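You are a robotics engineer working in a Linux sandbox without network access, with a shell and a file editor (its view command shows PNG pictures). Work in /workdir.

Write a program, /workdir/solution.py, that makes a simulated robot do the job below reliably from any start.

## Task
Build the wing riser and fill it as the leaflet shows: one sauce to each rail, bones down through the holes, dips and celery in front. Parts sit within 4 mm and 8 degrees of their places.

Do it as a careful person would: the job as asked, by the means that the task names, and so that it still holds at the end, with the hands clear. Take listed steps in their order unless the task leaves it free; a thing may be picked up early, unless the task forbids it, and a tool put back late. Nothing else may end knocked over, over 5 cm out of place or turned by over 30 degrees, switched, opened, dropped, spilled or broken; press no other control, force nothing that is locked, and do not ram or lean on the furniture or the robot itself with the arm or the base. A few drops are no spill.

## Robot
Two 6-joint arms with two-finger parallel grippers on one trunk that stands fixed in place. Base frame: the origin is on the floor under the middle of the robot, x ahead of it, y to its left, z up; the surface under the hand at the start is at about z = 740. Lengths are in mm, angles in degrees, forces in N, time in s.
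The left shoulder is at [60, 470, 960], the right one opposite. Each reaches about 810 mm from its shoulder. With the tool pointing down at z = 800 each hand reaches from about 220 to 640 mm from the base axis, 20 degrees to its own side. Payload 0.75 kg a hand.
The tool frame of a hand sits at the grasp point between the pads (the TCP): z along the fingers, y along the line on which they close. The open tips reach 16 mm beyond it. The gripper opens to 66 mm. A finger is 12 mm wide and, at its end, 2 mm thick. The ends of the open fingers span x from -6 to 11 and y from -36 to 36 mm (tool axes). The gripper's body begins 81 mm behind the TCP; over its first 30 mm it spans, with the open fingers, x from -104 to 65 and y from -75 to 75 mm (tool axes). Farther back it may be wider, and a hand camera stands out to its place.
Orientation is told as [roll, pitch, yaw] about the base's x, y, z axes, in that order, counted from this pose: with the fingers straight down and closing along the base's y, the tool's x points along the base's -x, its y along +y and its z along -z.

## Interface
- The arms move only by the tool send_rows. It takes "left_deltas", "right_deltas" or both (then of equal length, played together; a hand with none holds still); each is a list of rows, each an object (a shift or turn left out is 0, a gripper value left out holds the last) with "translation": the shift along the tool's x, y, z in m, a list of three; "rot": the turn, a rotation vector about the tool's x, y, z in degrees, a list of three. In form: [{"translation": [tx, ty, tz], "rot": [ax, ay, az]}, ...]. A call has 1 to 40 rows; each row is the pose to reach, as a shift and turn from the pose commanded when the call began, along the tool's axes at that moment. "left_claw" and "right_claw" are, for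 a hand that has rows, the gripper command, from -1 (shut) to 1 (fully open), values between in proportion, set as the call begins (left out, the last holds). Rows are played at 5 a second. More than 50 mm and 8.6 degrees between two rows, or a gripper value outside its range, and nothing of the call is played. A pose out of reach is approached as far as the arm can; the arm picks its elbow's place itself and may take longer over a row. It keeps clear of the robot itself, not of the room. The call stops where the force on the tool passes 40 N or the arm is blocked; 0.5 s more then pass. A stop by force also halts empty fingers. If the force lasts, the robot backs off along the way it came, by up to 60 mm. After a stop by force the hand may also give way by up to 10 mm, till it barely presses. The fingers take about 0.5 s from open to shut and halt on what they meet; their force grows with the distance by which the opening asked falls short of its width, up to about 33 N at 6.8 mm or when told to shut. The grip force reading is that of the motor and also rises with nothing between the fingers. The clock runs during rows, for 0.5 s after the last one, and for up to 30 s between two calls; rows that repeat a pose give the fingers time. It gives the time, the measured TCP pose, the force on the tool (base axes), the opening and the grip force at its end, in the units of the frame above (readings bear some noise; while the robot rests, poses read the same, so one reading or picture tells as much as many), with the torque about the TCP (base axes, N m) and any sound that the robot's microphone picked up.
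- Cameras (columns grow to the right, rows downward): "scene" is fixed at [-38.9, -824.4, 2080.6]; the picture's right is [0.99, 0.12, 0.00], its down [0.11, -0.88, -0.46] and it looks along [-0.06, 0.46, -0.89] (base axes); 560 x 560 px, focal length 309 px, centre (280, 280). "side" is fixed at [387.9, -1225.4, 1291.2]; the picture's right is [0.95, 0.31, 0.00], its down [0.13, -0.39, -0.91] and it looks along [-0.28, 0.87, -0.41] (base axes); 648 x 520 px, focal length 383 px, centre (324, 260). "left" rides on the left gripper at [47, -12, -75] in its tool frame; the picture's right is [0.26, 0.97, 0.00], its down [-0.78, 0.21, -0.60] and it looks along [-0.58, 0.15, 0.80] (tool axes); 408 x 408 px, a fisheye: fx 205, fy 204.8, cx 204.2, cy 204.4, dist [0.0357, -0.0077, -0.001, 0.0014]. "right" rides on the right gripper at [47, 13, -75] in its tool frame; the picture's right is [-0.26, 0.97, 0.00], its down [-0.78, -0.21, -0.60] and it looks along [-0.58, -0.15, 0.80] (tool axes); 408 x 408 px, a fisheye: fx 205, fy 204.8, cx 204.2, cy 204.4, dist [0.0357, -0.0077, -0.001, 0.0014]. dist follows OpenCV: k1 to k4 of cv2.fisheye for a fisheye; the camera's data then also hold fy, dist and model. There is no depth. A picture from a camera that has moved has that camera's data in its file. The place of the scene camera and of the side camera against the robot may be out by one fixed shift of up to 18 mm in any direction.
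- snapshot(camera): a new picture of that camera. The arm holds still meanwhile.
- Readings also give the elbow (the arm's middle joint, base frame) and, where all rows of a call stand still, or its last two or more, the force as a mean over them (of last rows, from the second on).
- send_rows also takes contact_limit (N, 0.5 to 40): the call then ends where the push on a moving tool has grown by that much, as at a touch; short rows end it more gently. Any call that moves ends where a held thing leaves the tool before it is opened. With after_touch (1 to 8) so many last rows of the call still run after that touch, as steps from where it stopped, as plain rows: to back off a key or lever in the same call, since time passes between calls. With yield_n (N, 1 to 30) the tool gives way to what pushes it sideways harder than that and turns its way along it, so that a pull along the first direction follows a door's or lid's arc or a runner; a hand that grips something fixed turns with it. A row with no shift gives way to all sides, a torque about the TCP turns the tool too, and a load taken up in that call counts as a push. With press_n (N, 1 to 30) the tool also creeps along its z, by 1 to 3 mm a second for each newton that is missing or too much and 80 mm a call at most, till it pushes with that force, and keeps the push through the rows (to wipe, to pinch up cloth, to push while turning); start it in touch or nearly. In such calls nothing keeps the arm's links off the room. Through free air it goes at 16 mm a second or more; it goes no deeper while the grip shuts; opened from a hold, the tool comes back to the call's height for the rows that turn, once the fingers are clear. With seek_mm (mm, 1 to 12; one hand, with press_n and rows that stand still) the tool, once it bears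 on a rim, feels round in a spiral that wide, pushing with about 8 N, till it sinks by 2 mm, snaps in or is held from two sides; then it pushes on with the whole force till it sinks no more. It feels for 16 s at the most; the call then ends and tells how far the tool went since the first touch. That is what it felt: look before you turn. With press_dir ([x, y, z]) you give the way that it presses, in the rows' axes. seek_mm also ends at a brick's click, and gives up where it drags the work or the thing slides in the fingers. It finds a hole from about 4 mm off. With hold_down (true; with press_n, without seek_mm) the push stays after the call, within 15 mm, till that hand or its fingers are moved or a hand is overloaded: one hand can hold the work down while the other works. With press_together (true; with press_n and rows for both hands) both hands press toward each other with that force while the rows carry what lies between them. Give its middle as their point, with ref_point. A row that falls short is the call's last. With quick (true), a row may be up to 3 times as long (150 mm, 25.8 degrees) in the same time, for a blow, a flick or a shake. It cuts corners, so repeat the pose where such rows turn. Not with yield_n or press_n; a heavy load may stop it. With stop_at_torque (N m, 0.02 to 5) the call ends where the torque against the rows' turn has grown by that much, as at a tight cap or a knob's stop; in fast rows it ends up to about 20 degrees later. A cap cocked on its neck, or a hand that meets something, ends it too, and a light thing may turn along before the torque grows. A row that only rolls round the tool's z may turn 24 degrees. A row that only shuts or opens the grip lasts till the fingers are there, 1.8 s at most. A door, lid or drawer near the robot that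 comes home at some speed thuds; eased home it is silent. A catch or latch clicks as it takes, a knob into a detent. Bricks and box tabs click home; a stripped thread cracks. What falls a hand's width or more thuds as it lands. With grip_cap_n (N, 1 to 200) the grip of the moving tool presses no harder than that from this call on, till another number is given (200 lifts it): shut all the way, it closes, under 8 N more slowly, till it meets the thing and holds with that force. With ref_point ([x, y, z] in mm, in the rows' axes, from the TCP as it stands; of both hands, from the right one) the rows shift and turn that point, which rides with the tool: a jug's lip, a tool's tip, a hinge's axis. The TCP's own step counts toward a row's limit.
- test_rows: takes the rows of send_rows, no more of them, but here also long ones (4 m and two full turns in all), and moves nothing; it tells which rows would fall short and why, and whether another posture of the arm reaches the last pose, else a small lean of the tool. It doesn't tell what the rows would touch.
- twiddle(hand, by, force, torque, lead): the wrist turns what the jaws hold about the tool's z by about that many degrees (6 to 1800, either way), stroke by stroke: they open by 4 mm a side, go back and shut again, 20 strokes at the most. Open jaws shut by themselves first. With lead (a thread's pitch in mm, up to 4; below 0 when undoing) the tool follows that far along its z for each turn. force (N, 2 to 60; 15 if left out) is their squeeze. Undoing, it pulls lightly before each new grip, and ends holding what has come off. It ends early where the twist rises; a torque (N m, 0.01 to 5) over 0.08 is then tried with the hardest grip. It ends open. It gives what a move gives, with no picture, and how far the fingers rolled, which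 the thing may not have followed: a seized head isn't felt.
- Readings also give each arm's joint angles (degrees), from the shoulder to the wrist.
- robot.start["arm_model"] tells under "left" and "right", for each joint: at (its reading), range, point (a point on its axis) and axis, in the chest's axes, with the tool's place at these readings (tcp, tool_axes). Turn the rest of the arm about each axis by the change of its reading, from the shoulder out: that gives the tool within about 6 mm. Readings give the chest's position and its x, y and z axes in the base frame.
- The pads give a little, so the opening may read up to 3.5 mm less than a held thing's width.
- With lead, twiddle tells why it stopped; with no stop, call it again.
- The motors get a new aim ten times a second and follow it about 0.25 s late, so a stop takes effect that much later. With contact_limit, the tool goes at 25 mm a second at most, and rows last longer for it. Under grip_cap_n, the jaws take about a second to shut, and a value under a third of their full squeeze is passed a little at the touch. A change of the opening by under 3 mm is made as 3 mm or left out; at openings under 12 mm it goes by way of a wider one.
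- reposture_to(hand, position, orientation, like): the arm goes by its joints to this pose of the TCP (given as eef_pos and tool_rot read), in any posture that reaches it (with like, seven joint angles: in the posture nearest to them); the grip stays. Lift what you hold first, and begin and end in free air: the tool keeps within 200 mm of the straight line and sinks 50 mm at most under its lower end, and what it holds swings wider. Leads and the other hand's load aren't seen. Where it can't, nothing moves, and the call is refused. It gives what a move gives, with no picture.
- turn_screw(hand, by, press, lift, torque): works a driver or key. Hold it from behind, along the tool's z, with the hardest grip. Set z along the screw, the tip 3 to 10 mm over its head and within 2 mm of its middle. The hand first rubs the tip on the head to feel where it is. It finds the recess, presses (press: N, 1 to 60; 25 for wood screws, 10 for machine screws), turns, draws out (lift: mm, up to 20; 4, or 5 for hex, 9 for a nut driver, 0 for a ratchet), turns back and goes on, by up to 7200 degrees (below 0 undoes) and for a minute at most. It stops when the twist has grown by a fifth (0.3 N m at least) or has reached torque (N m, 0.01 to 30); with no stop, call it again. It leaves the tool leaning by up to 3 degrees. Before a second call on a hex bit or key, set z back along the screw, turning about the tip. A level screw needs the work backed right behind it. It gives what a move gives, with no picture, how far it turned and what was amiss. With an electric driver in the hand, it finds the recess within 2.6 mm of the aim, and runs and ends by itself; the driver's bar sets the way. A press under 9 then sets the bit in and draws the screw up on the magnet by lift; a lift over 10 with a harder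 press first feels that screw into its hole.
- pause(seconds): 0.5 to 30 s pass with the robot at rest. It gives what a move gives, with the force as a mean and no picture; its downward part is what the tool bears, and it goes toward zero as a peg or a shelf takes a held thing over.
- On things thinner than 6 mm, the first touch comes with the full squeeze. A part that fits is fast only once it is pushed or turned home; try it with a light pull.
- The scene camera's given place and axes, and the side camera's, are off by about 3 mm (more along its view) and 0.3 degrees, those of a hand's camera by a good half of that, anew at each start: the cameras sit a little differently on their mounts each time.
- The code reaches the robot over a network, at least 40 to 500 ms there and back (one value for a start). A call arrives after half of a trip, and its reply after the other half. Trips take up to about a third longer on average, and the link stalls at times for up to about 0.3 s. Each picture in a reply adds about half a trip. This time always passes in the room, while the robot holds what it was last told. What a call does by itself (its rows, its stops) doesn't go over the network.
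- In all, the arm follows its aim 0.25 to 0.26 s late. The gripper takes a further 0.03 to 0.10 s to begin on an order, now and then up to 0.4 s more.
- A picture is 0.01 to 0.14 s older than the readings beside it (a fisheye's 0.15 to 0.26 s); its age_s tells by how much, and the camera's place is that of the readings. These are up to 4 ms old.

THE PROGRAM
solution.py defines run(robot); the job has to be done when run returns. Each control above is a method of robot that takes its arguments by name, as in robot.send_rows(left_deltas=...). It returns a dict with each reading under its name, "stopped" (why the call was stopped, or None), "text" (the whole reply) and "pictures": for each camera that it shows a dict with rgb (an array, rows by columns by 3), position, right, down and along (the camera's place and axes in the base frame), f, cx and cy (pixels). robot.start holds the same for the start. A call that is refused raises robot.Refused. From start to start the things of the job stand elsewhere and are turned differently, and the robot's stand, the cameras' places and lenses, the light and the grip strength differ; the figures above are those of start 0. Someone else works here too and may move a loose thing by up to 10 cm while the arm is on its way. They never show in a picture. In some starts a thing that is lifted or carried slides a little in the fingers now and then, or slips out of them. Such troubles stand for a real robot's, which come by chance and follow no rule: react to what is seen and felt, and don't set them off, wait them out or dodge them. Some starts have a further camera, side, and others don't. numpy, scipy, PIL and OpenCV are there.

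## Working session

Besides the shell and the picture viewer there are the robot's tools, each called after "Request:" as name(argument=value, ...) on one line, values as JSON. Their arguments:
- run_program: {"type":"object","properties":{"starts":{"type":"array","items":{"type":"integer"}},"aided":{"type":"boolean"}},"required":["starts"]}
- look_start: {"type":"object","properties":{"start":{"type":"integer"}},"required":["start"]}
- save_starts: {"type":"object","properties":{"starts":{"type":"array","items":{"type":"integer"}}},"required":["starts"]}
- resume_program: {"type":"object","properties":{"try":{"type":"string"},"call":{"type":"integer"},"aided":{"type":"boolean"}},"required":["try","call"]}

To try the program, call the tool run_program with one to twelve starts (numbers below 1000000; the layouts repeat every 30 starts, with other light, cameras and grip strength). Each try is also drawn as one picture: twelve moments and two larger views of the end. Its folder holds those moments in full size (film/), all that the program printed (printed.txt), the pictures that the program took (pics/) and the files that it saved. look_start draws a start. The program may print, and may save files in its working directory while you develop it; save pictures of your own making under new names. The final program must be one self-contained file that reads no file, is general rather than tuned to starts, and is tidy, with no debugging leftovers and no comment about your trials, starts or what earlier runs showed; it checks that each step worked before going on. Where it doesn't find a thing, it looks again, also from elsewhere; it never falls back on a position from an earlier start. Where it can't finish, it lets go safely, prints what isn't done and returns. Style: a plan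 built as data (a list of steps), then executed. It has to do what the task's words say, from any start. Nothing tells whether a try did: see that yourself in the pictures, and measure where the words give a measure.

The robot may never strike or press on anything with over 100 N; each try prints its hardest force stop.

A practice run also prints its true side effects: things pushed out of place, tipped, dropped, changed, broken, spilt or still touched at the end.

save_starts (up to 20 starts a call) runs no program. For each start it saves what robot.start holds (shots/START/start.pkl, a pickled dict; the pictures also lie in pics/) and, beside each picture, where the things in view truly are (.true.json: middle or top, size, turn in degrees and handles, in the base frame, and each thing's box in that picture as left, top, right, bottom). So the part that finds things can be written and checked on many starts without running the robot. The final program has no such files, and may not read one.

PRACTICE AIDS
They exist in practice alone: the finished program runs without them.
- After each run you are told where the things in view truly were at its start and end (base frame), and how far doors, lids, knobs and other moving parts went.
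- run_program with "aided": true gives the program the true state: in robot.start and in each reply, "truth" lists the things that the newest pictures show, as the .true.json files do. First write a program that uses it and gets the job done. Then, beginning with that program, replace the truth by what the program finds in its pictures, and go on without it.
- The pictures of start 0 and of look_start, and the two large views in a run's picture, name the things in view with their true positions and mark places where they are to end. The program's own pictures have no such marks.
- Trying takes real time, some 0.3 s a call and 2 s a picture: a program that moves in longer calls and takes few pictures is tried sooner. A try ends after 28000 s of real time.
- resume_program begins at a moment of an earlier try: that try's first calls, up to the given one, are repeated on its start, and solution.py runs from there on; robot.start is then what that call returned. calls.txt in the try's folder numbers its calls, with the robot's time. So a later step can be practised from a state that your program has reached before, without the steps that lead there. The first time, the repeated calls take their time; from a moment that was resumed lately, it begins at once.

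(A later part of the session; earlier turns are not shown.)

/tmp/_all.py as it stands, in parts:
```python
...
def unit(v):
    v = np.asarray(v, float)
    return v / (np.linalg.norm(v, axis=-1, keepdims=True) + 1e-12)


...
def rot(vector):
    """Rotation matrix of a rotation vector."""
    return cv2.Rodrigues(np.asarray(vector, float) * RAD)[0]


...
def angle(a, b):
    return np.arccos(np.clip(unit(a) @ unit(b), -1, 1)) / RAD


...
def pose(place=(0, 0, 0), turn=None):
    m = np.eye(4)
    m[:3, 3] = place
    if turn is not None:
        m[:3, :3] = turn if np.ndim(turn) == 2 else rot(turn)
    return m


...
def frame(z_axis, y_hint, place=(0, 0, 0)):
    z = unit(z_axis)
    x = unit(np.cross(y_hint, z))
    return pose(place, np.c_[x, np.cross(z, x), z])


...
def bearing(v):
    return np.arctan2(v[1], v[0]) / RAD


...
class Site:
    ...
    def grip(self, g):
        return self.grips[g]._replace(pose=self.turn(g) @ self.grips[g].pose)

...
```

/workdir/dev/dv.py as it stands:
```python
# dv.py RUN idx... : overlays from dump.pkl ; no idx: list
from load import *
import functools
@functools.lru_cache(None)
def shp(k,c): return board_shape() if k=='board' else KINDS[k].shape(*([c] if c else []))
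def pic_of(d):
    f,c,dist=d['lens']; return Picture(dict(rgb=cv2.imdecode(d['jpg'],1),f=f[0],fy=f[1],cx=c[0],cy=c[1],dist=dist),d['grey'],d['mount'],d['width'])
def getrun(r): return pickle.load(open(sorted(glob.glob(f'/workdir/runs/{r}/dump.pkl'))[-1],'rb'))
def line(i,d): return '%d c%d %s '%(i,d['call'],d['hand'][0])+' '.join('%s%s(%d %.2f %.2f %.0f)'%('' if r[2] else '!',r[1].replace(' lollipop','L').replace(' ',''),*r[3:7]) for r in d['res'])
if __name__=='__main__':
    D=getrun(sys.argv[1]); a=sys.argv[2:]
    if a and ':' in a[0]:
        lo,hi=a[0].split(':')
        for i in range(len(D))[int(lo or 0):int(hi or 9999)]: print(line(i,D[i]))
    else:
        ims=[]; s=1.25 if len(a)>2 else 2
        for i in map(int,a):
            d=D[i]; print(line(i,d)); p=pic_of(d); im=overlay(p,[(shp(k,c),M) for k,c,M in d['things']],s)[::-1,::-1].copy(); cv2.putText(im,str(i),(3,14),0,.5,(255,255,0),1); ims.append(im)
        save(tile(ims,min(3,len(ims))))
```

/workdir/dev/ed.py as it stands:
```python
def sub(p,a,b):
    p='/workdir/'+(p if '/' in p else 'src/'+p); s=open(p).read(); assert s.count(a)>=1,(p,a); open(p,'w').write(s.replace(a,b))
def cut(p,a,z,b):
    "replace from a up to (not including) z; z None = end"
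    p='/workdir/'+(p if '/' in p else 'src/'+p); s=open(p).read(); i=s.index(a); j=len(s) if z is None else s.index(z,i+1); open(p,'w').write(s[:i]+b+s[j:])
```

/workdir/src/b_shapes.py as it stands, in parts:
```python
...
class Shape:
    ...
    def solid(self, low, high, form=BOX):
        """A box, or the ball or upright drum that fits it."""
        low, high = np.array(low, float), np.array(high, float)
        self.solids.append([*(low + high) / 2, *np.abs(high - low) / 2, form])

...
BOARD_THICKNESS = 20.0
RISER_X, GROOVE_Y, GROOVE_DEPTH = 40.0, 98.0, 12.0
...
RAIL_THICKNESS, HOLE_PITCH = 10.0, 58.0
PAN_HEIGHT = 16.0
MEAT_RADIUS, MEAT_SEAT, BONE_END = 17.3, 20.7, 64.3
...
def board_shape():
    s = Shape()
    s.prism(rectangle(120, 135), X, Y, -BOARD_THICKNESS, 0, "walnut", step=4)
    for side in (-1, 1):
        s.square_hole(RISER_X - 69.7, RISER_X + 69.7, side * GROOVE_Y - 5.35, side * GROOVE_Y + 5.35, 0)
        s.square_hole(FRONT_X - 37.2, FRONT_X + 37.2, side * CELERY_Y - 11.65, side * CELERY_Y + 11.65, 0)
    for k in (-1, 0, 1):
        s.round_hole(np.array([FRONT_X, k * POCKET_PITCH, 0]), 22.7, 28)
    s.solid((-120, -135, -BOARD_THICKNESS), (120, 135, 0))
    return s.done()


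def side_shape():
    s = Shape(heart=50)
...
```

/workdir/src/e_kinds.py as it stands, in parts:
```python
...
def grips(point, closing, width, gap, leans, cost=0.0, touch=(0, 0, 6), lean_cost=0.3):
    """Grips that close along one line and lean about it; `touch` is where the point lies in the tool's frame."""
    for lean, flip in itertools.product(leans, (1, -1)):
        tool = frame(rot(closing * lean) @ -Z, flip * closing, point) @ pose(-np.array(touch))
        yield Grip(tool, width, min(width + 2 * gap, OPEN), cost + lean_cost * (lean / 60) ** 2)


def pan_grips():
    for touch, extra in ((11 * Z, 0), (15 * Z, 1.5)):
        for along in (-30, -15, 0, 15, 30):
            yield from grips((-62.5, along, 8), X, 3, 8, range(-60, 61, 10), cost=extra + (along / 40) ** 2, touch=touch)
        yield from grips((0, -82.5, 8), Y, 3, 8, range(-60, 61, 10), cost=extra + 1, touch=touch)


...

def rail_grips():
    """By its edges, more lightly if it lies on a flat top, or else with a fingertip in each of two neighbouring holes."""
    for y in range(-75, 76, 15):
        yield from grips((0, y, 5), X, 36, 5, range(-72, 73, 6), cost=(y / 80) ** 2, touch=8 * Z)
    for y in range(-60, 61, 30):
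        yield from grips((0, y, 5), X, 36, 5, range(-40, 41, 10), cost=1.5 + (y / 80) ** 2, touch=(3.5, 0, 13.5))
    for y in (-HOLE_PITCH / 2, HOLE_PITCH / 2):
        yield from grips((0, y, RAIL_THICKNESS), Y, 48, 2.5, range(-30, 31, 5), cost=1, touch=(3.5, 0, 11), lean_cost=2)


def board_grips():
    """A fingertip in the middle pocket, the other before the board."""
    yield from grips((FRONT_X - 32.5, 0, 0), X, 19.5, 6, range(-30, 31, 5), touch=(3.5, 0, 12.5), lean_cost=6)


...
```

View /tmp/v.png

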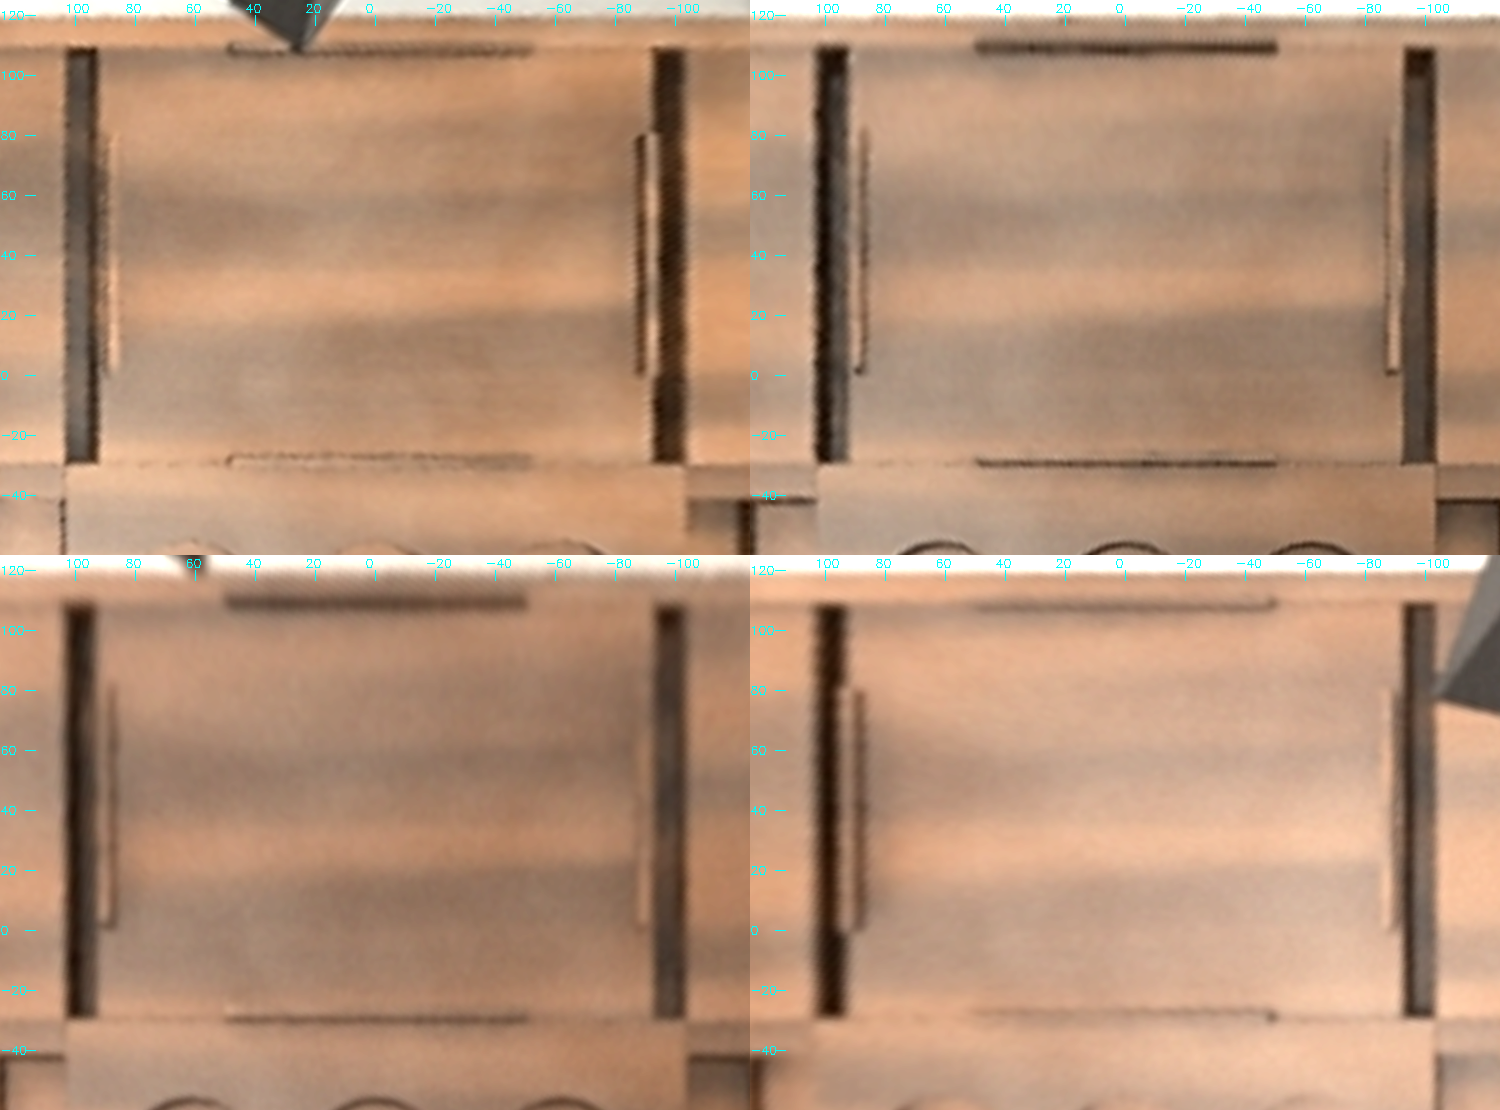

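```bash
cd /workdir/runs; for r in 021_* 019_* ; do echo "== $r $(awk '/STEP 0 /{f=1} /STEP 1 /{exit} f' $r/log.txt | grep -m1 pick | cut -c14-)"; awk '/STEP 0 /{f=1} /STEP 1 /{exit} f' $r/log.txt | grep -E "DOWN|free" | cut -c18-100 | tail -2; done
```

```text
== 021_start60 8 pick l cost 0.3 lean 30 at [-62.5   5.5  17.5]
 DOWN w off [ 0.1 -0.2  1.1] rot [-0.3  0.1  0.1] w2.4 F[-1.  2.  4.]
 free off [-0.3 -0.7  0.2] rot [-0.2  1.2  0. ] w19.4 F[ 4. -3. -1.]
== 021_start61  pick l cost 0.4 lean 30 at [62.5 -5.5 17.5]
 DOWN w off [ 1.  -0.6  1.4] rot [0.3 0.3 0.4] w2.3 F[-5.  7.  2.]
 free off [ 1.  -0.9  0.5] rot [ 0.3 -0.6  0.2] w19.5 F[ 5. -4. -2.]
== 021_start64 0 pick l cost 3.3 lean 40 at [62.5  7.9 16.4]
 DOWN w off [0.3 1.  0.8] rot [-0.  -0.9 -0.1] w2.4 F[-2. -5.  1.]
 free off [ 0.6 -1.3  0.2] rot [0.9 1.5 0.1] w19.4 F[ 2.  3. -3.]
== 021_start65  pick l cost 0.3 lean 30 at [62.5 -5.5 17.5]
 DOWN w off [ 1.8 -0.6  1.3] rot [0.2 0.1 0.2] w2.3 F[-5.  3.  1.]
 free off [ 1.6 -0.7  0.5] rot [ 0.3 -0.4  0.2] w19.4 F[ 5. -4. -1.]
== 021_start71 3 pick l cost 0.3 lean 29 at [-62.5   5.5  17.5]
 DOWN w off [1.4 0.2 1.1] rot [-0.4 -0.1  0.3] w2.4 F[-2.  1.  6.]
 free off [ 1.  -0.1  1. ] rot [-0.1  0.4  0.3] w19.4 F[ 2. -1. -2.]
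== 021_start72  pick l cost 0.3 lean 30 at [-62.5   5.5  17.5]
 DOWN w off [-0.1 -0.4  1.1] rot [-0.4 -0.1  0.2] w2.5 F[-7.  6.  2.]
 free off [ 0.  -0.8  0.1] rot [-0.2  1.  -0. ] w19.4 F[ 6. -3. -1.]
== 021_start73 52 pick l cost 0.5 lean 30 at [-62.5  20.5  17.5]
 DOWN w off [ 1.4 -0.3  2. ] rot [ 0.  -0.4  0.2] w2.3 F[-5.  4.  3.]
 free off [ 1.4 -0.8  0.9] rot [-0.   0.6  0.1] w19.3 F[ 4. -4. -1.]
== 021_start75  pick l cost 0.3 lean 30 at [62.5 -5.5 17.5]
== 021_start77  pick l cost 0.3 lean 30 at [62.5 -5.5 17.5]
DOWN w off [0.9 0.1 1.2] rot [-0.2 -0.1  0.5] w2.5 F[-5.  4.  2.]
 free off [ 1.  -0.5  0.1] rot [ 0.3 -0.8  0.4] w18.5 F[ 5. -3. -1.]
== 021_start78  pick l cost 0.5 lean 30 at [ 62.5 -20.5  17.5]
 DOWN w off [-0.3 -1.1  0.6] rot [ 0.9 -0.3 -0.1] w2.4 F[-5.  8.  6.]
 free off [-0.1 -0.6 -0.3] rot [ 0.6 -1.3 -0.2] w19.4 F[ 4. -4. -2.]
== 021_start83  pick l cost 0.5 lean 30 at [-62.5  20.5  17.5]
 DOWN w off [0.7 0.5 1. ] rot [-0.5  0.   0.2] w2.5 F[-3.  2.  3.]
 free off [ 0.7  0.2 -0.1] rot [-0.5  1.   0.2] w18.6 F[ 3. -4. -1.]
== 021_start85  pick l cost 0.3 lean 30 at [-62.5   5.5  17.5]
 DOWN w off [ 1.7 -3.5  5.4] rot [ 1.3 -0.6 -0.1] w2.5 F[-6.  6.  8.]
 DOWN w off [ 1.5 -2.3  4.7] rot [ 1.1 -0.4  0.1] w2.5 F[-5.  4.  5.]
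== 019_start30  pick l cost 0.3 lean 30 at [-62.5   5.5  17.5]
 DOWN w off [ 1.  -0.8  1.3] rot [-0.4 -0.2  0. ] w2.5 F[-4.  5.  4.]
 free off [ 0.8 -0.9  0.4] rot [-0.2  1.  -0. ] w21.5 F[ 4. -4. -1.]
== 019_start34  pick l cost 0.4 lean 30 at [-62.5  -5.5  17.5]
 DOWN w off [ 0.4 -0.9  0.5] rot [-0.2  0.2 -0.2] w2.4 F[-4.  5.  2.]
 free off [ 0.3 -0.4  1.3] rot [-0.4  1.1 -0. ] w21.3 F[ 3. -5. -1.]
== 019_start42  pick l cost 0.3 lean 30 at [-62.5   5.5  17.5]
 DOWN w off [ 1.5 -1.1  1.9] rot [-0.1 -0.4 -0.1] w2.6 F[-4.  4.  1.]
 free off [ 1.2 -1.2  0.8] rot [0.  0.7 0. ] w20.6 F[ 5. -4. -2.]
== 019_start48  pick l cost 0.5 lean 30 at [ 62.5 -20.5  17.5]
 DOWN w off [ 0.7 -0.6  1.5] rot [0.2 0.1 0. ] w2.4 F[-8. 10.  4.]
 free off [ 0.8 -0.7  0.5] rot [ 0.1 -0.9  0. ] w21.4 F[ 5. -5. -1.]
```

```bash
cd /workdir/dev; python3 - <<'E'
from ed import *
sub('b_shapes.py','''    s.solid((-120, -135, -BOARD_THICKNESS), (120, 135, 0))
    return''','''    s.solid((-120, -135, -BOARD_THICKNESS), (120, 135, 0))
    for side in (-1, 1):
        s.solid((RISER_X + side * 67, -50, 0), (RISER_X + side * 70, 50, RIB_HEIGHT))
        s.solid((RISER_X - 40, side * 87, 0), (RISER_X + 40, side * 90, RIB_HEIGHT))
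    return''')
sub('b_shapes.py','PAN_HEIGHT = 16.0','PAN_HEIGHT, RIB_HEIGHT = 16.0, 4.5')
sub('e_kinds.py','((11 * Z, 0), (15 * Z, 1.5))','((13.5 * Z, 0), (15.5 * Z, 0.8))')
E
cd ../runs; cut -c1-200 021_start75/log.txt | head -30; cat 021_start75/printed.txt | head -3; cd ../dev; python3 dv.py 021_start75 21:40 | cut -c1-170
```

```text
  #0 c49 p13 t60 searched 9s  missing 14
  #1 c66 p18 t90 searched 5s  missing []
#2 c68 p18 t98 cpu18 STEP 0 pan None
  c68 p18 t98 pick l cost 0.3 lean 30 at [62.5 -5.5 17.5]
    c78 p21 t111 took w2.4 f33.1 local [-0.  -0.2 -0.  -0.8  0.  -1.4]
  #3 c80 p22 t112 put l cost 0.3 tilt 0
    c90 p26 t131 over w off [-2.8  0.5 11.3] rot [-0.8 -0.5 -0. ] w2.4 F[ 1.  0. -1.]
    c93 p28 t135 over w off [ 1.5 -0.2 10.5] rot [-0.1 -0.1  0.1] w2.4 F[ 1.  0. -0.]
    c96 p30 t139 over w off [-0.2  1.8  7.7] rot [-0.3 -0.1 -0. ] w2.4 F[-2.  1. -0.]
  STOP 97 stopped in row 10 (left hand): the held thing left the tool; the commanded pose is now the measured one
  #4 c98 p30 t144 TROUBLE the left arm was stopped: stopped in row 10 (left hand): the held thing left the tool; the commanded pose is now the measured one
  #5 c116 p34 t169 searched 0s [('pan', [4.0, 1.0, -178.0, 564.0, 122.0, 746.0])] missing []
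#6 c118 p34 t174 cpu22 STEP 0 pan None
  #7 c118 p34 t174 TROUBLE no hand can bring the pan to its place
#8 c118 p34 t174 cpu22 STEP 0 pan None
  #9 c118 p34 t174 TROUBLE no hand can bring the pan to its place
#10 c118 p34 t174 cpu23 STEP 0 pan None
  #11 c118 p34 t174 TROUBLE no hand can bring the pan to its place
#12 c118 p34 t174 cpu23 STEP 0 pan None
  #13 c118 p34 t174 TROUBLE no hand can bring the pan to its place
#14 c118 p34 t174 cpu23 STEP 0 pan None
  #15 c118 p34 t174 TROUBLE no hand can bring the pan to its place
#16 c118 p34 t174 cpu23 STEP 0 pan None
  #17 c118 p34 t174 TROUBLE no hand can bring the pan to its place
#18 c118 p34 t174 cpu23 STEP 0 pan None
Stopped: no hand can bring the pan to its place.
Not done: pan, side, side, rail, rail, rail, yellow lollipop, yellow lollipop, yellow lollipop, brown lollipop, brown lollipop, brown lollipop, red lollipop, red lollipop, red lollipop, pale cup, red cup, green cup, celery, celery.
c118 p34 t174 cpu24 ['0:the left arm was stopped: stopped in row 10 (left hand): the held thin', '0:no hand can bring the pan to its place', '0:no hand can bring the pan to its place', '0:no hand can bring the pan to its place', '0:no hand can bring the pan to its place', '0:no hand can bring the pan to its place', '0:no hand can bring the pan to its place']
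21 c80 l rail(145 0.95 1.00 0) pan(32 1.00 1.00 2) rail(144 0.99 1.00 0) board(14 0.79 0.77 1) side(18 1.00 1.00 1) rail(161 0.95 0.99 1) !side(0 0.00 0.00 0)
22 c86 l !rail(0 0.00 0.00 0) board(166 0.83 0.99 1) pan(33 1.00 1.00 1) !rail(0 0.00 0.00 0) !rail(0 0.00 0.00 0) !yellowL(0 0.00 0.00 0) !redL(8 0.75 1.00 1)
23 c87 r !yellowL(6 0.00 0.00 0) board(244 0.75 0.96 3) pan(49 0.84 1.00 2) !brownL(0 0.00 0.00 0) !yellowL(0 0.00 0.00 0)
24 c89 l !rail(0 0.00 0.00 0) board(153 0.82 1.00 0) pan(32 0.97 1.00 0) !rail(0 0.00 0.00 0) !rail(0 0.00 0.00 0) !yellowL(0 0.00 0.00 0) !redL(0 0.00 0.00 0)
25 c90 r !yellowL(0 0.00 0.00 0) board(238 0.76 0.97 0) pan(51 0.86 1.00 1) !brownL(0 0.00 0.00 0) !yellowL(0 0.00 0.00 0)
26 c92 l !rail(0 0.00 0.00 0) board(162 0.81 1.00 0) pan(29 1.00 1.00 0) !rail(0 0.00 0.00 0) !rail(0 0.00 0.00 0) !yellowL(0 0.00 0.00 0) !redL(0 0.00 0.00 0)
27 c93 r !yellowL(0 0.00 0.00 0) board(233 0.76 0.97 0) pan(50 0.88 1.00 0) !brownL(0 0.00 0.00 0) !yellowL(0 0.00 0.00 0)
28 c95 l !rail(0 0.00 0.00 0) board(153 0.80 1.00 0) pan(28 1.00 1.00 0) !rail(0 0.00 0.00 0) !rail(0 0.00 0.00 0) !yellowL(0 0.00 0.00 0) !redL(0 0.00 0.00 0)
29 c96 r !yellowL(0 0.00 0.00 0) board(232 0.76 0.96 0) pan(52 0.88 1.00 0) !brownL(0 0.00 0.00 0) !yellowL(0 0.00 0.00 0)
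30 c107 l rail(74 0.86 1.00 2) !rail(0 0.00 0.00 0) !rail(54 0.28 1.00 1) !side(0 0.00 0.00 0) brownL(32 0.94 0.99 10) !side(0 0.00 0.00 0) !brownL(6 0.83 1.00 0) !redL(1
31 c110 l !rail(35 0.54 0.96 1) !side(0 0.00 0.00 0) rail(89 0.78 1.00 1) !side(0 0.00 0.00 0) rail(81 0.69 1.00 2) board(367 0.75 0.89 3) pan(25 1.00 1.00 0)
32 c113 l !redL(0 0.00 0.00 0) !yellowL(0 0.00 0.00 0) !brownL(0 0.00 0.00 0) brownL(36 0.75 0.99 2) board(454 0.78 0.82 3) brownL(15 0.93 1.00 1) redL(46 0.89 0.98 4) !y
33 c116 l !yellowL(0 0.00 0.00 0) redL(39 0.95 1.00 1) yellowL(12 1.00 1.00 1) brownL(36 0.89 1.00 4) board(380 0.69 0.75 10) brownL(28 0.89 1.00 0) !brownL(0 0.00 0.00 0
```

```bash
cd /workdir/dev; python3 dv.py 021_start75 30 31 32 33 | cut -c1-50; cat ../src/c_vision.py | sed -n 95,223p
```

```text
30 c107 l rail(74 0.86 1.00 2) !rail(0 0.00 0.00 0
31 c110 l !rail(35 0.54 0.96 1) !side(0 0.00 0.00 
32 c113 l !redL(0 0.00 0.00 0) !yellowL(0 0.00 0.0
33 c116 l !yellowL(0 0.00 0.00 0) redL(39 0.95 1.0
    """Which points lie behind one of the bodies, each a shape and its pose."""
    out = np.zeros(len(points), bool)
    for shape, where in bodies:
        back = inverse(where)
        start = apply(back, eye)
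        way = apply(back, points) - start
        reach = 1 - 1.0 / np.linalg.norm(way, axis=1)
        nearest = np.clip(((shape.middle - start) * way).sum(1) / (way * way).sum(1), 0, 1)
        near = np.flatnonzero(np.linalg.norm(start + way * nearest[:, None] - shape.middle, axis=1) < shape.radius)
        if not len(near):
            continue
        for centre, half, form in zip(shape.centres, shape.halves, shape.forms):
            scale = half * {BALL: 0.92, DRUM: [0.92, 0.92, 1], BOX: 1}[form] - 0.3
            o, d = (start - centre) / scale, way[near] / scale + 1e-12
            a, b = (-1 - o) / d, (1 - o) / d
            enter, leave = np.minimum(a, b).max(1), np.maximum(a, b).min(1)
            if form != BOX:
                o, d = (o, d) if form == BALL else (o[:2], d[:, :2])
                middle = -(d @ o) / (d * d).sum(1)
                chord = np.sqrt(np.maximum(middle ** 2 - (o @ o - 1) / (d * d).sum(1), 0))
                enter, leave = np.maximum(enter, middle - chord), np.minimum(leave, middle + chord)
            out[near] |= (enter < leave) & (enter < reach[near]) & (leave > 0)
    return out


Match = namedtuple("Match", "twist information seen edges inside misfit")
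NO_MATCH = Match(None, None, 0, 0.0, 0.0, 0.0)
SPREAD = np.random.default_rng(0).standard_normal((400, 6))


class Outline:
    """The visible edge samples of a shape at one pose, and the edges that the picture has near them."""

    def __init__(self, picture, shape, in_camera, others, covariance):
        eye = inverse(in_camera)[:3, 3]
        index, outward = shape.outline(eye)
        pixels = picture.project(apply(in_camera, shape.points[index]))
        kept = np.unique(np.round(pixels / 3.5), axis=0, return_index=True)[1]
        kept = kept[lookup(picture.clear, pixels[kept]) > 0.99] if len(kept) else kept
        kept = kept[~hidden(apply(in_camera, shape.points[index[kept]]), np.zeros(3), others + [(shape, in_camera)] * (not shape.hollow))]
        self.count = len(kept)
        if self.count < 6:
            return
        index, outward = index[kept], outward[kept]
        points = shape.points[index]
        along = np.cross(outward, unit(eye - points))
        self.pixels = picture.project(apply(in_camera, points))
        tangent = unit(picture.project(apply(in_camera, points + 0.05 * along)) - self.pixels)
        self.normal = tangent[:, ::-1] * [1, -1]
        gain = ((picture.project(apply(in_camera, points + 0.05 * outward)) - self.pixels) * self.normal).sum(1) / 0.05
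        self.normal *= np.sign(gain)[:, None]
        self.gain = np.abs(gain)
        self.slope = np.c_[np.cross(points, outward) * RAD, outward] * self.gain[:, None]
        self.spread = np.sqrt(np.einsum("ij,jk,ik->i", self.slope, covariance, self.slope))
        self.cue, self.index = shape.cue[index], index
        self.search(picture, int(np.clip(3 * np.percentile(self.spread, 80) + 3, 4, 45)))

    def search(self, picture, reach):
        steps = np.arange(-reach - 3, reach + 4)
        across = self.pixels[:, None] + self.normal[:, None] * steps[:, None]
        sideways = self.normal[:, None, ::-1] * [1, -1]
        colour = sum(lookup(picture.colour, across + k * sideways) for k in (-1, 0, 1)) / 3
        cues = np.zeros((2, *across.shape[:2]), np.float32)
        for k in np.unique(self.cue):
            cues[:, self.cue == k] = [lookup(maps[k], across[self.cue == k]) for maps in (picture.cues, picture.hints)]
        clear = lookup(picture.clear, across) > 0.99
        change = np.linalg.norm(colour[:, 2:] - colour[:, :-2], axis=2)
        before, here, after = change[:, 1:-3], change[:, 2:-2], change[:, 3:-1]
        inner, outer = (cues[..., :-6] + cues[..., 1:-5]) / 2, (cues[..., 6:] + cues[..., 5:-1]) / 2
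        peak = (here >= before) & (here > after) & clear[:, 1:-5] & clear[:, 5:-1]
        fitting = np.maximum(ramp(inner - outer, 0.12, 0.5).max(0), 0.7 * inner[1] * ramp(here, 6, 26))
        self.strength = peak * ramp(here, 4, 16) * np.where(self.cue[:, None] == CUES.index("any"), 0.8, fitting)
        self.offset = steps[3:-3] + np.clip((before - after) / (2 * (before - 2 * here + after) - 1e-6), -0.5, 0.5)
        self.inner, self.outer, self.reach = inner.max(0), outer.max(0), reach

    def scores(self, shifts, blur):
        """How well the edges agree with each row of predicted shifts."""
        soft = np.zeros_like(self.strength)
        size = int(2.5 * blur) + 1
        padded = np.pad(self.strength, ((0, 0), (size, size)))
        for k in range(-size, size + 1):
            soft = np.maximum(soft, padded[:, size + k:padded.shape[1] - size + k] * np.exp(-0.5 * (k / blur) ** 2))
        column = np.clip(np.round(shifts).astype(int) + self.reach, 0, 2 * self.reach)
        return soft[np.arange(self.count), column].sum(-1)

    def refine(self, twist, prior, stiffness, noise, widths):
        """Robust least squares against a prior twist; gives the twist, its information and each sample's share."""
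        rows = np.arange(self.count)
        for width in widths:
            shift = self.slope @ twist
            share = self.strength / (1 + ((self.offset - shift[:, None]) / (width * noise[:, None])) ** 2) ** 2
            best = share.argmax(1)
            share, target = share[rows, best], self.offset[rows, best]
            weighted = self.slope * (share / (max(width / 2, 1) * noise) ** 2)[:, None]
            information = weighted.T @ self.slope
            twist = np.linalg.solve(information + stiffness, weighted.T @ target + stiffness @ prior)
        return twist, information, share


def match(picture, shape, in_camera, others, covariance):
    """Fit a shape to a picture; the covariance and the twist found are in the shape's frame."""
    stiffness = np.linalg.inv(covariance)
    total, spread = np.zeros(6), covariance
    for _ in range(4):
        outline = Outline(picture, shape, in_camera @ small_pose(total), others, spread)
        if outline.count < 6:
            return NO_MATCH
        noise = np.hypot(0.6, shape.roughness * outline.gain)
        width = np.percentile(outline.spread, 70)
        starts = [np.zeros(6)]
        if width > 1.5:
            tries = SPREAD @ np.linalg.cholesky(spread).T
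            score = outline.scores(tries @ outline.slope.T, max(1.2, width / 3)) - (SPREAD ** 2).sum(1)
            starts += list(tries[np.argsort(-score)[:4]])
        widths = np.geomspace(max(width, 3), 2, 8)
        fits = [outline.refine(start, -total, stiffness, noise, widths) for start in starts]
        step, information, share = max(fits, key=lambda f: f[2].sum() - 0.5 * (total + f[0]) @ stiffness @ (total + f[0]))
        total = twist_of(small_pose(total) @ small_pose(step))
        shift = outline.slope @ step
        if np.abs(shift).max() < 2.5:
            break
        spread = 6 * np.linalg.inv(information + 5 * stiffness)
    at = np.arange(outline.count), np.clip(np.round(shift).astype(int) + outline.reach, 0, 2 * outline.reach)
    coloured, fits = ~np.isin(outline.cue, [CUES.index("light"), CUES.index("any")]), share > 0.25
    telling = fits | ~coloured | (np.minimum(outline.inner[at], outline.outer[at]) < 0.6)
    return Match(total, information, int(telling.sum()), fits.sum() / max(telling.sum(), 1),
                 outline.inner[at][coloured].mean() if coloured.any() else 1.0, total @ stiffness @ total)
```

View /tmp/v.png

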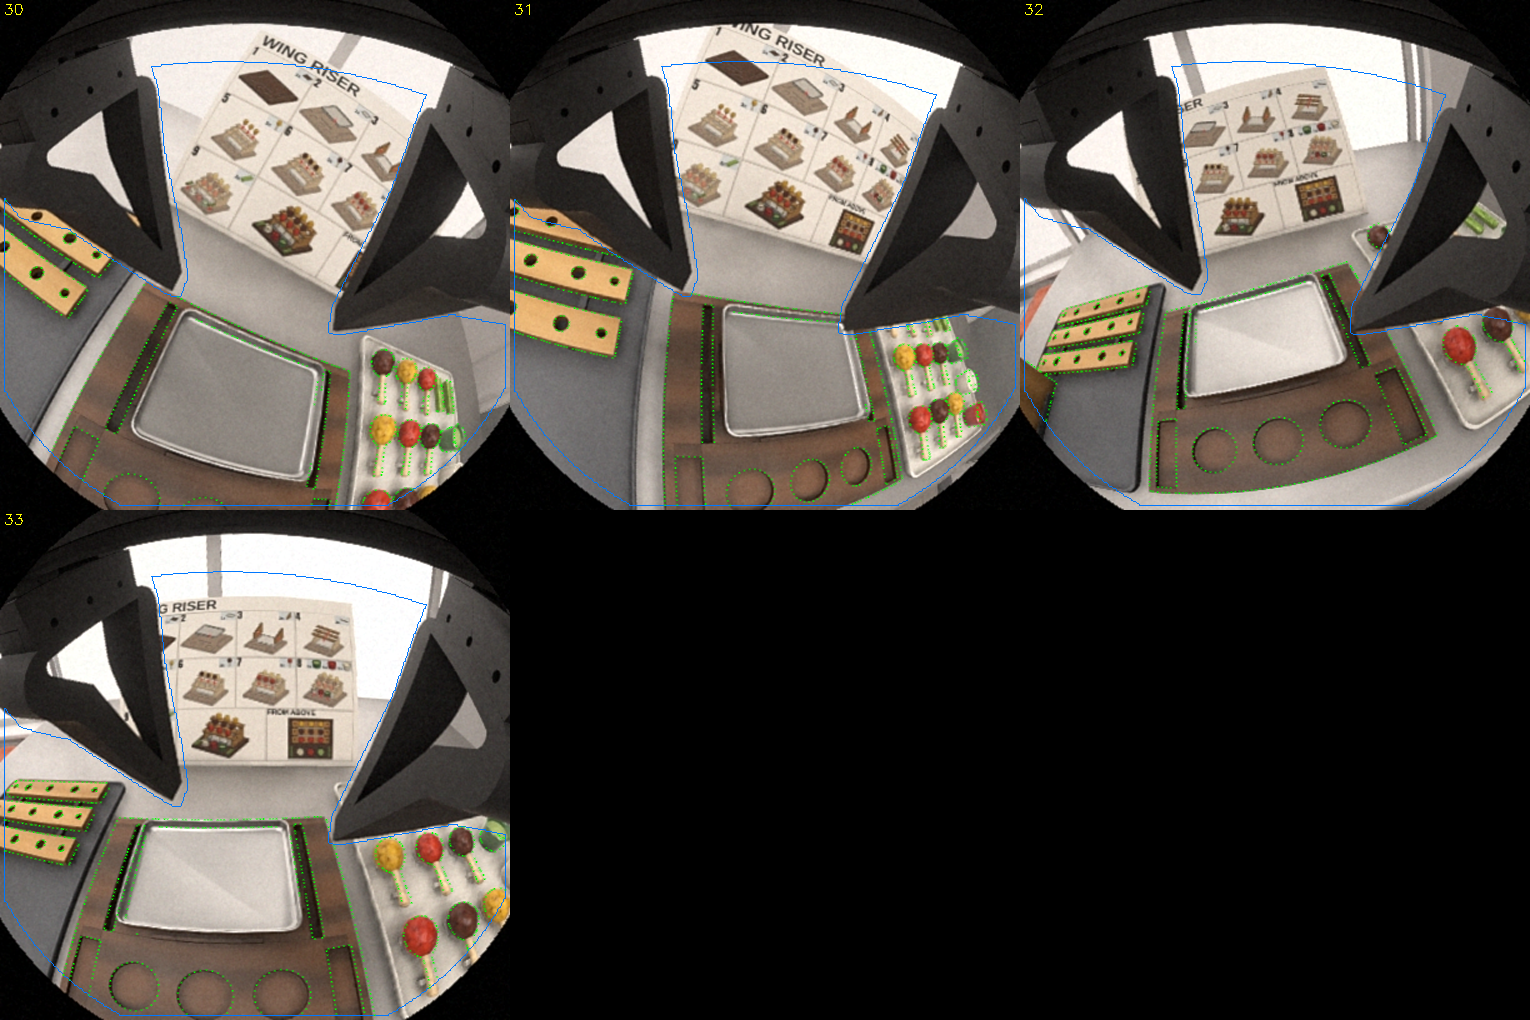

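```bash
cd /workdir/dev; cat t12.py lay.py; sed -n 1,75p ../src/a_geometry.py | grep -A7 "def frame\|def turned\|def blend"
```

```text
# planner feasibility over layouts
from lay import *
import time
def tag(w): return (w.hand[0].upper() if not w.taking else w.hand[0]+OTHER[w.hand][0])+'%.0f'%(w.cost-2*bool(w.taking)) if w.cost<99 else 'XX'
def fake(s):
    W=layout(s); job=Job.__new__(Job); job.world=W; job.board=[t for t in W.things if t.kind=='board'][0]; job.missing=[]; job.floor=TABLE; job.find_trays()
    job.back=45+max(apply(W.where(t),t.shape.cloud)[:,0].max() for t in W.things); job.front=min(apply(W.where(t),t.shape.cloud)[:,0].min() for t in W.things); job.todo=build_plan(W.where(job.board)); return job
def put(job,t,P):
    if t.origin is None: t.origin=job.world.where(t)
    t.parent=job.board; t.local=inverse(job.board.local)@P
if __name__=='__main__':
 lo=int(os.environ.get('FROM',0)); hi=int(os.environ.get('TO',20))
 for s in map(int,sys.argv[1:]):
    job=fake(s); W=job.world; t0=time.time(); line=[]
    for i in range(hi):
        step=job.todo[0]; seat=job.seat(step); C=job.candidates(step); t=C[0]; pre=''
        if i>=lo:
            w=min((job.best_way(t,seat) for t in C),key=lambda w:w.cost); t=w.thing
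            if np.isinf(w.cost) and job.out_of_reach(t,seat):
                job.board.origin=job.board.local.copy(); job.board.local[0,3]-=31; pre='<b'; seat=job.seat(step); w=job.best_way(t,seat)
            if np.isinf(w.cost):
                    try: p=job.station(t,seat); pre+='[%s %s%s]'%(tag(job.best_way(t,p.seat())),'P' if p.carriers else 'T',p.seat()[:2,3].round()); put(job,t,p.seat()); w=job.best_way(t,seat)
                    except Trouble: pass
            line.append('%-3s'%(pre+tag(w)+'h'*(w.grip.width==47))+('~' if w.turn is not None and w.turn[2,2]<.9999 else '')+(' |' if i in(0,2,5,8,11,14,17) else ''))
        put(job,t,seat); t.step=step; job.todo.pop(0)
    print('%2d'%s,' '.join(line),'%.0fs'%(time.time()-t0),flush=True)
from load import *
import json
COL={'lemon':'yellow','barbecue':'brown','buffalo':'red'}
def truth_world(T,W=None):
    W=W or World({h:np.eye(4) for h in SIDE},{h:np.array([0,0,90,0,70,0.]) for h in SIDE})
    def add(kind,shape,P,colour=None):
        t=W.add(kind,shape,colour); W.put(t,None,P,spread_of(.3,.3,1,1.5,1.5,.5)); return t
    for t in T:
        n=t['name']; c=np.array(t['centre']); R=rot(Z*(t['yaw']+90))
        if 'board' in n: add('board',board_shape(),pose([*c[:2],760],R))
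        elif 'pan' in n: add('pan',pan_shape(),pose([*c[:2],744],R))
        elif 'side' in n: add('side',side_shape(),pose([*c[:2],744],R))
        elif 'rail' in n: add('rail',rail_shape(),pose([*c[:2],752],R))
        else: col=COL[n.split()[0]]; add('lollipop',lollipop_shape(col),pose(c,R@rot(Y*85))@pose(Z*23),col)
    Lp=[t for t in T if 'lolli' in t['name']]; F=pose([*np.mean([t['centre'][:2] for t in Lp],0),744],Z*(np.mean([t['yaw'] for t in Lp])+90))
    for x,col in ((-120,'red'),(-50,'pale'),(20,'green')): add('cup',cup_shape(col),F@pose((x,-135,0)),col)
    for y in (-117,-157): add('celery',celery_shape(),F@pose((106,y,0)))
    return W
def layout(s): return truth_world(json.load(open(f'/workdir/shots/{s}/pics/000_scene.true.json'))['things'])
def goals():
    G=[('pan',None,pose((RISER_X,0,0)))]
    G+=[('side',None,pose((RISER_X,y,-GROOVE_DEPTH))) for y in (-GROOVE_Y,GROOVE_Y)]
    G+=[('rail',None,pose((RISER_X+(k-1)*STEP_RUN,0,STEP_TOPS[k]-GROOVE_DEPTH))) for k in (0,1,2)]
    G+=[('lollipop',c,pose((RISER_X+(k-1)*STEP_RUN,y*HOLE_PITCH,STEP_TOPS[k]-GROOVE_DEPTH+10+MEAT_SEAT))) for k,c in ((2,'yellow'),(1,'brown'),(0,'red')) for y in (0,1,-1)]
    G+=[('cup',c,pose((FRONT_X,y*POCKET_PITCH,-POCKET_DEPTH))) for y,c in ((1,'pale'),(0,'red'),(-1,'green'))]
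    G+=[('celery',None,pose((FRONT_X,y*CELERY_Y,-POCKET_DEPTH))) for y in (1,-1)]
    return G
def turned(m, vector, about):
    r = rot(vector)
    return pose(about - r @ about, r) @ m


def small_pose(twist):
    """Pose of a twist: a rotation vector, then a shift."""
```

```bash
cd /workdir/dev; python3 - <<'E'
from ed import *
sub('e_kinds.py','''    for lean, flip in itertools.product(leans, (1, -1)):
        tool = frame(rot(closing * lean) @ -Z, flip''','''    down = unit(np.cross(closing, np.cross(closing, Z)))
    for lean, flip in itertools.product(leans, (1, -1)):
        tool = frame(rot(closing * lean) @ down, flip''')
cut('e_kinds.py','def rail_grips','def board_grips','''def rail_grips():
    """By its edges, more lightly if it lies on a flat top, or aslant from a lower edge to an upper one, which reaches farther."""
    for y in range(-75, 76, 15):
        yield from grips((0, y, 5), X, 36, 5, range(-72, 73, 6), cost=(y / 80) ** 2, touch=8 * Z)
    for y in range(-60, 61, 30):
        yield from grips((0, y, 5), X, 36, 5, range(-40, 41, 10), cost=1.5 + (y / 80) ** 2, touch=(3.5, 0, 13.5))
    for y, (slant, extra) in itertools.product(range(-45, 46, 15), ((15, 1), (21, 2.5))):
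        yield from grips((0, y, 5), rot(Y * slant) @ X, 37.3, 4.5, range(-48, 49, 6), cost=extra + (y / 80) ** 2, touch=(3.5, 0, 12))


''')
sub('dev/t12.py',"'h'*(w.grip.width==47)","('/%.0f'%(90-angle(w.grip.pose[:3,1],Z)))*(w.grip.width==37.3)")
E
(FROM=0 TO=6 python3 t12.py 0 1 2 3 4 5 6 7 8 9 10 11 14 18 19 > /tmp/a.txt &  FROM=0 TO=6 python3 t12.py 12 13 15 16 17 25 29 20 21 22 23 24 26 27 28 > /tmp/b.txt; wait); cat /tmp/a.txt /tmp/b.txt
```

```text
 0 L1  | lr1 L0  | L0  L0  L3/-15 | 3s
 1 L1  | lr1 L0  | L0  L2 ~ L4/-15 | 2s
 2 L1  | lr1 L0  | L0  L0  L2/-15 | 2s
 3 L1  | lr1 L0  | L0  L1  L4/-15 | 2s
 4 L3  | L0  lr2 | L0  L0  L5/15~ | 3s
 5 L1  | lr1 L0  | L0  L0  L3/-15 | 2s
 6 L1  | lr1 L0  | L0  L0  L2/-15 | 3s
 7 L1  | lr1 L0  | L0  L0  L3/-15 | 2s
 8 L1  | lr1 L0  | L0  L0  L3/-15 | 2s
 9 L1  | lr1 L0  | L0  L0  L2/-15 | 3s
10 L1  | lr1 L0  | L0  L0  L3/-15 | 3s
11 L1  | L0  L0  | L0  L0  L2/-15 | 3s
14 L1  | lr1 L0  | L0  L0  L1  | 1s
18 L1  | lr1 L0  | L0  L2  L4/-15 | 3s
19 L1  | lr1 L0  | L0  L0  L2/-15 | 2s
12 L1  | lr1 L0  | L0  L2/-15 L5/-15~ | 2s
13 L1  | lr1 L0  | L0  L2 ~ L5/-15~ | 2s
15 L1  | L1  L0  | L0  L0  L2/-15 | 1s
16 L1  | L1  L0  | L0  L0  L2/-15 | 1s
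17 L1  | lr1 L0  | L0  L1  L4/-15~ | 1s
25 L1  | lr1 L0  | L0  L0  L3/-15 | 2s
29 L1  | lr1 L0  | L0  L0  L3/-15 | 1s
20 L1  | lr1 L0  | L0  L0  L3/-15 | 3s
21 L1  | lr1 L0  | L0  L0  L1  | 2s
22 L2  | lr1 L0  | L0  L3/-15 lr3/-15 | 5s
23 L1  | lr1 L0  | L0  L3/-15 L4/-15 | 5s
24 L1  | lr1 L0  | L0  L0  L3/-15 | 2s
26 L1  | L2  L0  | L0  L0  L2/-15 | 2s
27 L1  | lr1 L0  | L0  L0  L3/-15 | 2s
28 L1  | lr1 L0  | L0  L0  L4/-15 | 2s
```

```bash
cd /workdir/runs; grep -h "" /dev/null; for r in 021_* 020_* 019_*; do grep -H -E "TROUBLE|caught up|searched.*\[\(" $r/log.txt | grep -v "no hand can\|fingers miss the rail" | sed 's/\/log.txt: */ /' | cut -c1-170 | head -12; done | grep -v "start85\|start75" | head -90
```

```text
021_start60 c166 p60 t286 caught up board
021_start60 c166 p60 t286 caught up pan
021_start60 c344 p143 t604 caught up rail
021_start60 c355 p144 t621 caught up rail
021_start60 c362 p146 t632 caught up rail
021_start60 #18 c374 p147 t655 TROUBLE the rail is not where it was
021_start60 #19 c389 p151 t676 searched 0s [('rail', [-1.0, 23.0, -3.0, 680.0, 305.0, 749.0])] missing []
021_start61 #12 c298 p115 t352 TROUBLE the left arm was stopped: stopped in row 4 (left hand): the held thing left the tool; the commanded pose is now the measured one
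021_start61 #13 c314 p119 t368 searched 0s [('rail', [-0.0, 9.0, -1.0, 581.0, 274.0, 751.0])] missing []
021_start61 c327 p122 t388 caught up rail
021_start61 c365 p136 t441 caught up rail
021_start61 c368 p137 t444 caught up rail
021_start61 c369 p138 t444 caught up rail
021_start61 #18 c371 p138 t449 TROUBLE the rail doesn't sit in its place
021_start61 #20 c377 p139 t461 TROUBLE the rail is not where it was
021_start61 #21 c392 p143 t478 searched 0s [('rail', [-0.0, 1.0, 2.0, 548.0, -30.0, 830.0])] missing []
021_start61 #25 c416 p149 t513 TROUBLE the rail is not where it was
021_start61 c1123 p426 t1408 caught up pan
021_start64 c172 p58 t263 caught up side
021_start64 c178 p59 t277 caught up side
021_start64 c316 p116 t483 caught up side
021_start64 c400 p152 t603 caught up rail
021_start64 #34 c803 p324 t1227 TROUBLE the red lollipop doesn't sit in its place
021_start64 c822 p330 t1255 caught up rail
021_start64 c822 p330 t1255 caught up rail
021_start64 c831 p336 t1266 caught up rail
021_start64 c840 p341 t1277 caught up red lollipop
021_start64 c840 p341 t1277 caught up rail
021_start64 c887 p354 t1363 caught up rail
021_start64 c896 p360 t1374 caught up rail
021_start65 c567 p244 t768 caught up rail
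021_start71 c74 p20 t123 caught up rail
021_start71 c149 p56 t241 caught up side
021_start71 c156 p57 t256 caught up side
021_start71 c289 p115 t477 caught up rail
021_start71 c303 p118 t498 caught up rail
021_start71 c314 p119 t517 caught up rail
021_start71 c321 p121 t527 caught up rail
021_start71 #19 c333 p122 t551 TROUBLE the rail is not where it was
021_start71 #20 c349 p126 t575 searched 0s [('rail', [-1.0, 15.0, -12.0, 628.0, 428.0, 750.0])] missing []
021_start72 c320 p135 t457 caught up rail
021_start72 c332 p136 t473 caught up rail
021_start72 c337 p138 t479 caught up rail
021_start72 c349 p139 t494 caught up rail
021_start72 c353 p140 t500 caught up rail
021_start72 c358 p141 t505 caught up rail
021_start73 #3 c100 p28 t147 searched 0s [('celery', [-1.0, 0.0, 1.0, 657.0, -425.0, 744.0])] missing []
021_start73 c167 p61 t245 caught up rail
021_start73 c216 p80 t318 caught up board
021_start73 c216 p80 t318 caught up pan
021_start73 c225 p86 t328 caught up board
021_start73 c225 p86 t328 caught up board
021_start73 c252 p104 t361 caught up board
021_start73 c252 p104 t361 caught up board
021_start73 c317 p133 t462 caught up rail
021_start73 c359 p151 t528 caught up rail
021_start73 c409 p173 t603 caught up rail
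021_start73 c420 p174 t619 caught up rail
021_start77 #7 c162 p58 t218 TROUBLE the board is not where it was
021_start77 c407 p166 t538 caught up rail
021_start77 c424 p169 t562 caught up rail
021_start77 c438 p172 t582 caught up rail
021_start77 c449 p173 t595 caught up rail
021_start77 c455 p175 t602 caught up rail
021_start77 #27 c466 p176 t615 TROUBLE the rail is not where it was
021_start77 #28 c481 p180 t633 searched 0s [('rail', [-1.0, 13.0, -11.0, 735.0, 345.0, 748.0])] missing []
021_start78 c72 p19 t90 caught up pan
021_start78 #4 c155 p68 t174 TROUBLE the pan doesn't go into its place
021_start78 c340 p157 t387 caught up rail
021_start78 c348 p159 t404 caught up rail
021_start78 c383 p175 t442 caught up rail
021_start78 c426 p193 t495 caught up rail
021_start78 #19 c529 p244 t604 TROUBLE the rail doesn't go into its place
021_start78 #22 c611 p292 t682 TROUBLE the rail doesn't go into its place
021_start78 #25 c675 p328 t742 TROUBLE the rail doesn't go into its place
021_start78 #28 c748 p370 t813 TROUBLE the rail doesn't go into its place
021_start78 #31 c811 p406 t872 TROUBLE the rail doesn't go into its place
021_start78 c856 p430 t918 caught up rail
021_start83 c191 p76 t235 caught up brown lollipop
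021_start83 c304 p130 t371 caught up side
021_start83 #33 c808 p342 t1018 TROUBLE the red lollipop doesn't sit in its place
021_start83 c825 p346 t1038 caught up rail
021_start83 #48 c1081 p450 t1381 TROUBLE the celery doesn't sit in its place
020_start0 #4 c82 p22 t104 TROUBLE no clear way for the right hand
020_start0 #7 c85 p23 t106 TROUBLE no clear way for the right hand
020_start0 #10 c88 p24 t108 TROUBLE no clear way for the right hand
020_start0 #13 c91 p25 t110 TROUBLE no clear way for the right hand
020_start0 #16 c94 p26 t112 TROUBLE no clear way for the right hand
020_start0 #19 c97 p27 t114 TROUBLE no clear way for the right hand
020_start0 #22 c100 p28 t116 TROUBLE no clear way for the right hand
```

```bash
cd /workdir/runs; sed -n '/STEP 1 /,/STEP 2 /p' 021_start77/log.txt | cut -c1-130 | head -24; cd ../dev; python3 - <<'E'
from load import *
import glob
for r in sorted(glob.glob('/workdir/runs/02[01]_*')+glob.glob('/workdir/runs/019_*')):
    S=pickle.load(open(r+'/states.pkl','rb')); b=[[t[3] for t in s['things'] if t[0]=='board'] for s in S]; b=[x[0] for x in b if x]
    print(r[-11:],b[1][:2,3],b[-1][:2,3]-b[1][:2,3],'%.1f'%(bearing(b[-1][:3,0])-bearing(b[1][:3,0])))
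E
```

```text
#4 c102 p32 t139 cpu19 STEP 1 side None
  c102 p32 t139 pick l cost 2.9 lean 24 at [38.4  0.  87.1]
    c112 p35 t153 took w8.5 f24.3 local [-0.  -0.2 -0.  -0.2 -0.  -1.9]
  #5 c114 p36 t154 over cost 2.7 at [-15.7   0.   63.5]
    c127 p40 t174 took w8.2 f23.7 local [-0.  -0.  -0.  -0.8  0.  -0.4]
    c127 p40 t174 let go at w8.5
  #6 c133 p42 t183 put r cost 1.2 tilt 0
    c141 p44 t198 hold seen 1 of 2
    c144 p46 t201 hold seen 1 of 2
    c144 p46 t201 over w off [-0.7 -3.4 14.1] rot [-0.8  1.8 -0.6] w8.2 F[-4. -5.  1.]
    c147 p48 t204 hold seen 1 of 2
    c147 p48 t204 over w off [ 0.7 -1.  16.2] rot [-0.2 -0.1 -0. ] w8.2 F[-4. -5.  2.]
    c150 p50 t208 hold seen 1 of 2
    c150 p50 t208 over w off [ 0.8  0.2 16.1] rot [ 0.  -0.2 -0.2] w8.2 F[-3. -3.  3.]
    c153 p52 t211 hold seen 1 of 2
    c153 p52 t211 over w off [-0.4 -0.6 15.5] rot [-0.3  0.  -0.1] w8.2 F[-2. -4.  2.]
    c156 p54 t213 hold seen 1 of 2
    c156 p54 t213 DOWN w off [-0.2  0.9 10.3] rot [0.2 0.1 0. ] w8.2 F[-4. -6.  4.]
    c159 p56 t216 hold seen 1 of 2
    c159 p56 t216 DOWN w off [2.  1.5 9.9] rot [ 0.1 -0.3  0. ] w8.3 F[-7. -7.  7.]
  #7 c162 p58 t218 TROUBLE the board is not where it was
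#8 c186 p64 t258 cpu26 STEP 1 side None
  #9 c186 p64 t258 put r cost 1.8 tilt 0
    c195 p68 t269 hold seen 1 of 2
019_start30 [501.66   5.39] [3.34 1.96] 0.4
019_start34 [512.75   0.07] [-3.49  0.98] 0.4
019_start42 [562.2   61.47] [ 0.18 -1.23] -0.2
019_start48 [501.06 -41.65] [0.55 0.05] 0.1
/020_start0 [503.09   5.7 ] [ 1.77 -0.12] 0.2
020_start11 [448.78 108.04] [-0.08  0.19] 0.1
020_start15 [524.9  120.82] [ 1.18 -0.25] -0.1
020_start18 [500.57 -41.84] [1.29 0.01] 0.3
/020_start3 [518.19  -7.35] [-0.22 -0.42] 0.1
/020_start4 [512.09   0.49] [0.82 0.35] 0.1
021_start60 [503.02   4.79] [ 0.17 -0.27] 0.1
021_start61 [507.22 -30.01] [ 1.92 -2.87] 0.6
021_start64 [512.26  -1.39] [-1.66 -1.28] -0.1
021_start65 [514.02  16.29] [2.2  0.87] 0.5
021_start71 [447.9  109.54] [-0.78 -0.08] 0.4
021_start72 [561.45  61.27] [1.34 0.42] 0.4
021_start73 [520.63 -18.86] [5.43 2.99] 1.3
021_start75 [524.59 121.41] [0.08 0.38] 0.1
021_start77 [553.27  51.81] [ 4.1  -0.32] 0.3
021_start78 [500.58 -41.07] [1.64 1.18] 0.1
021_start83 [514.23 -34.49] [ 1.47 -2.  ] -0.2
021_start85 [510.03  31.22] [ 0.3 -1.1] 0.1
```

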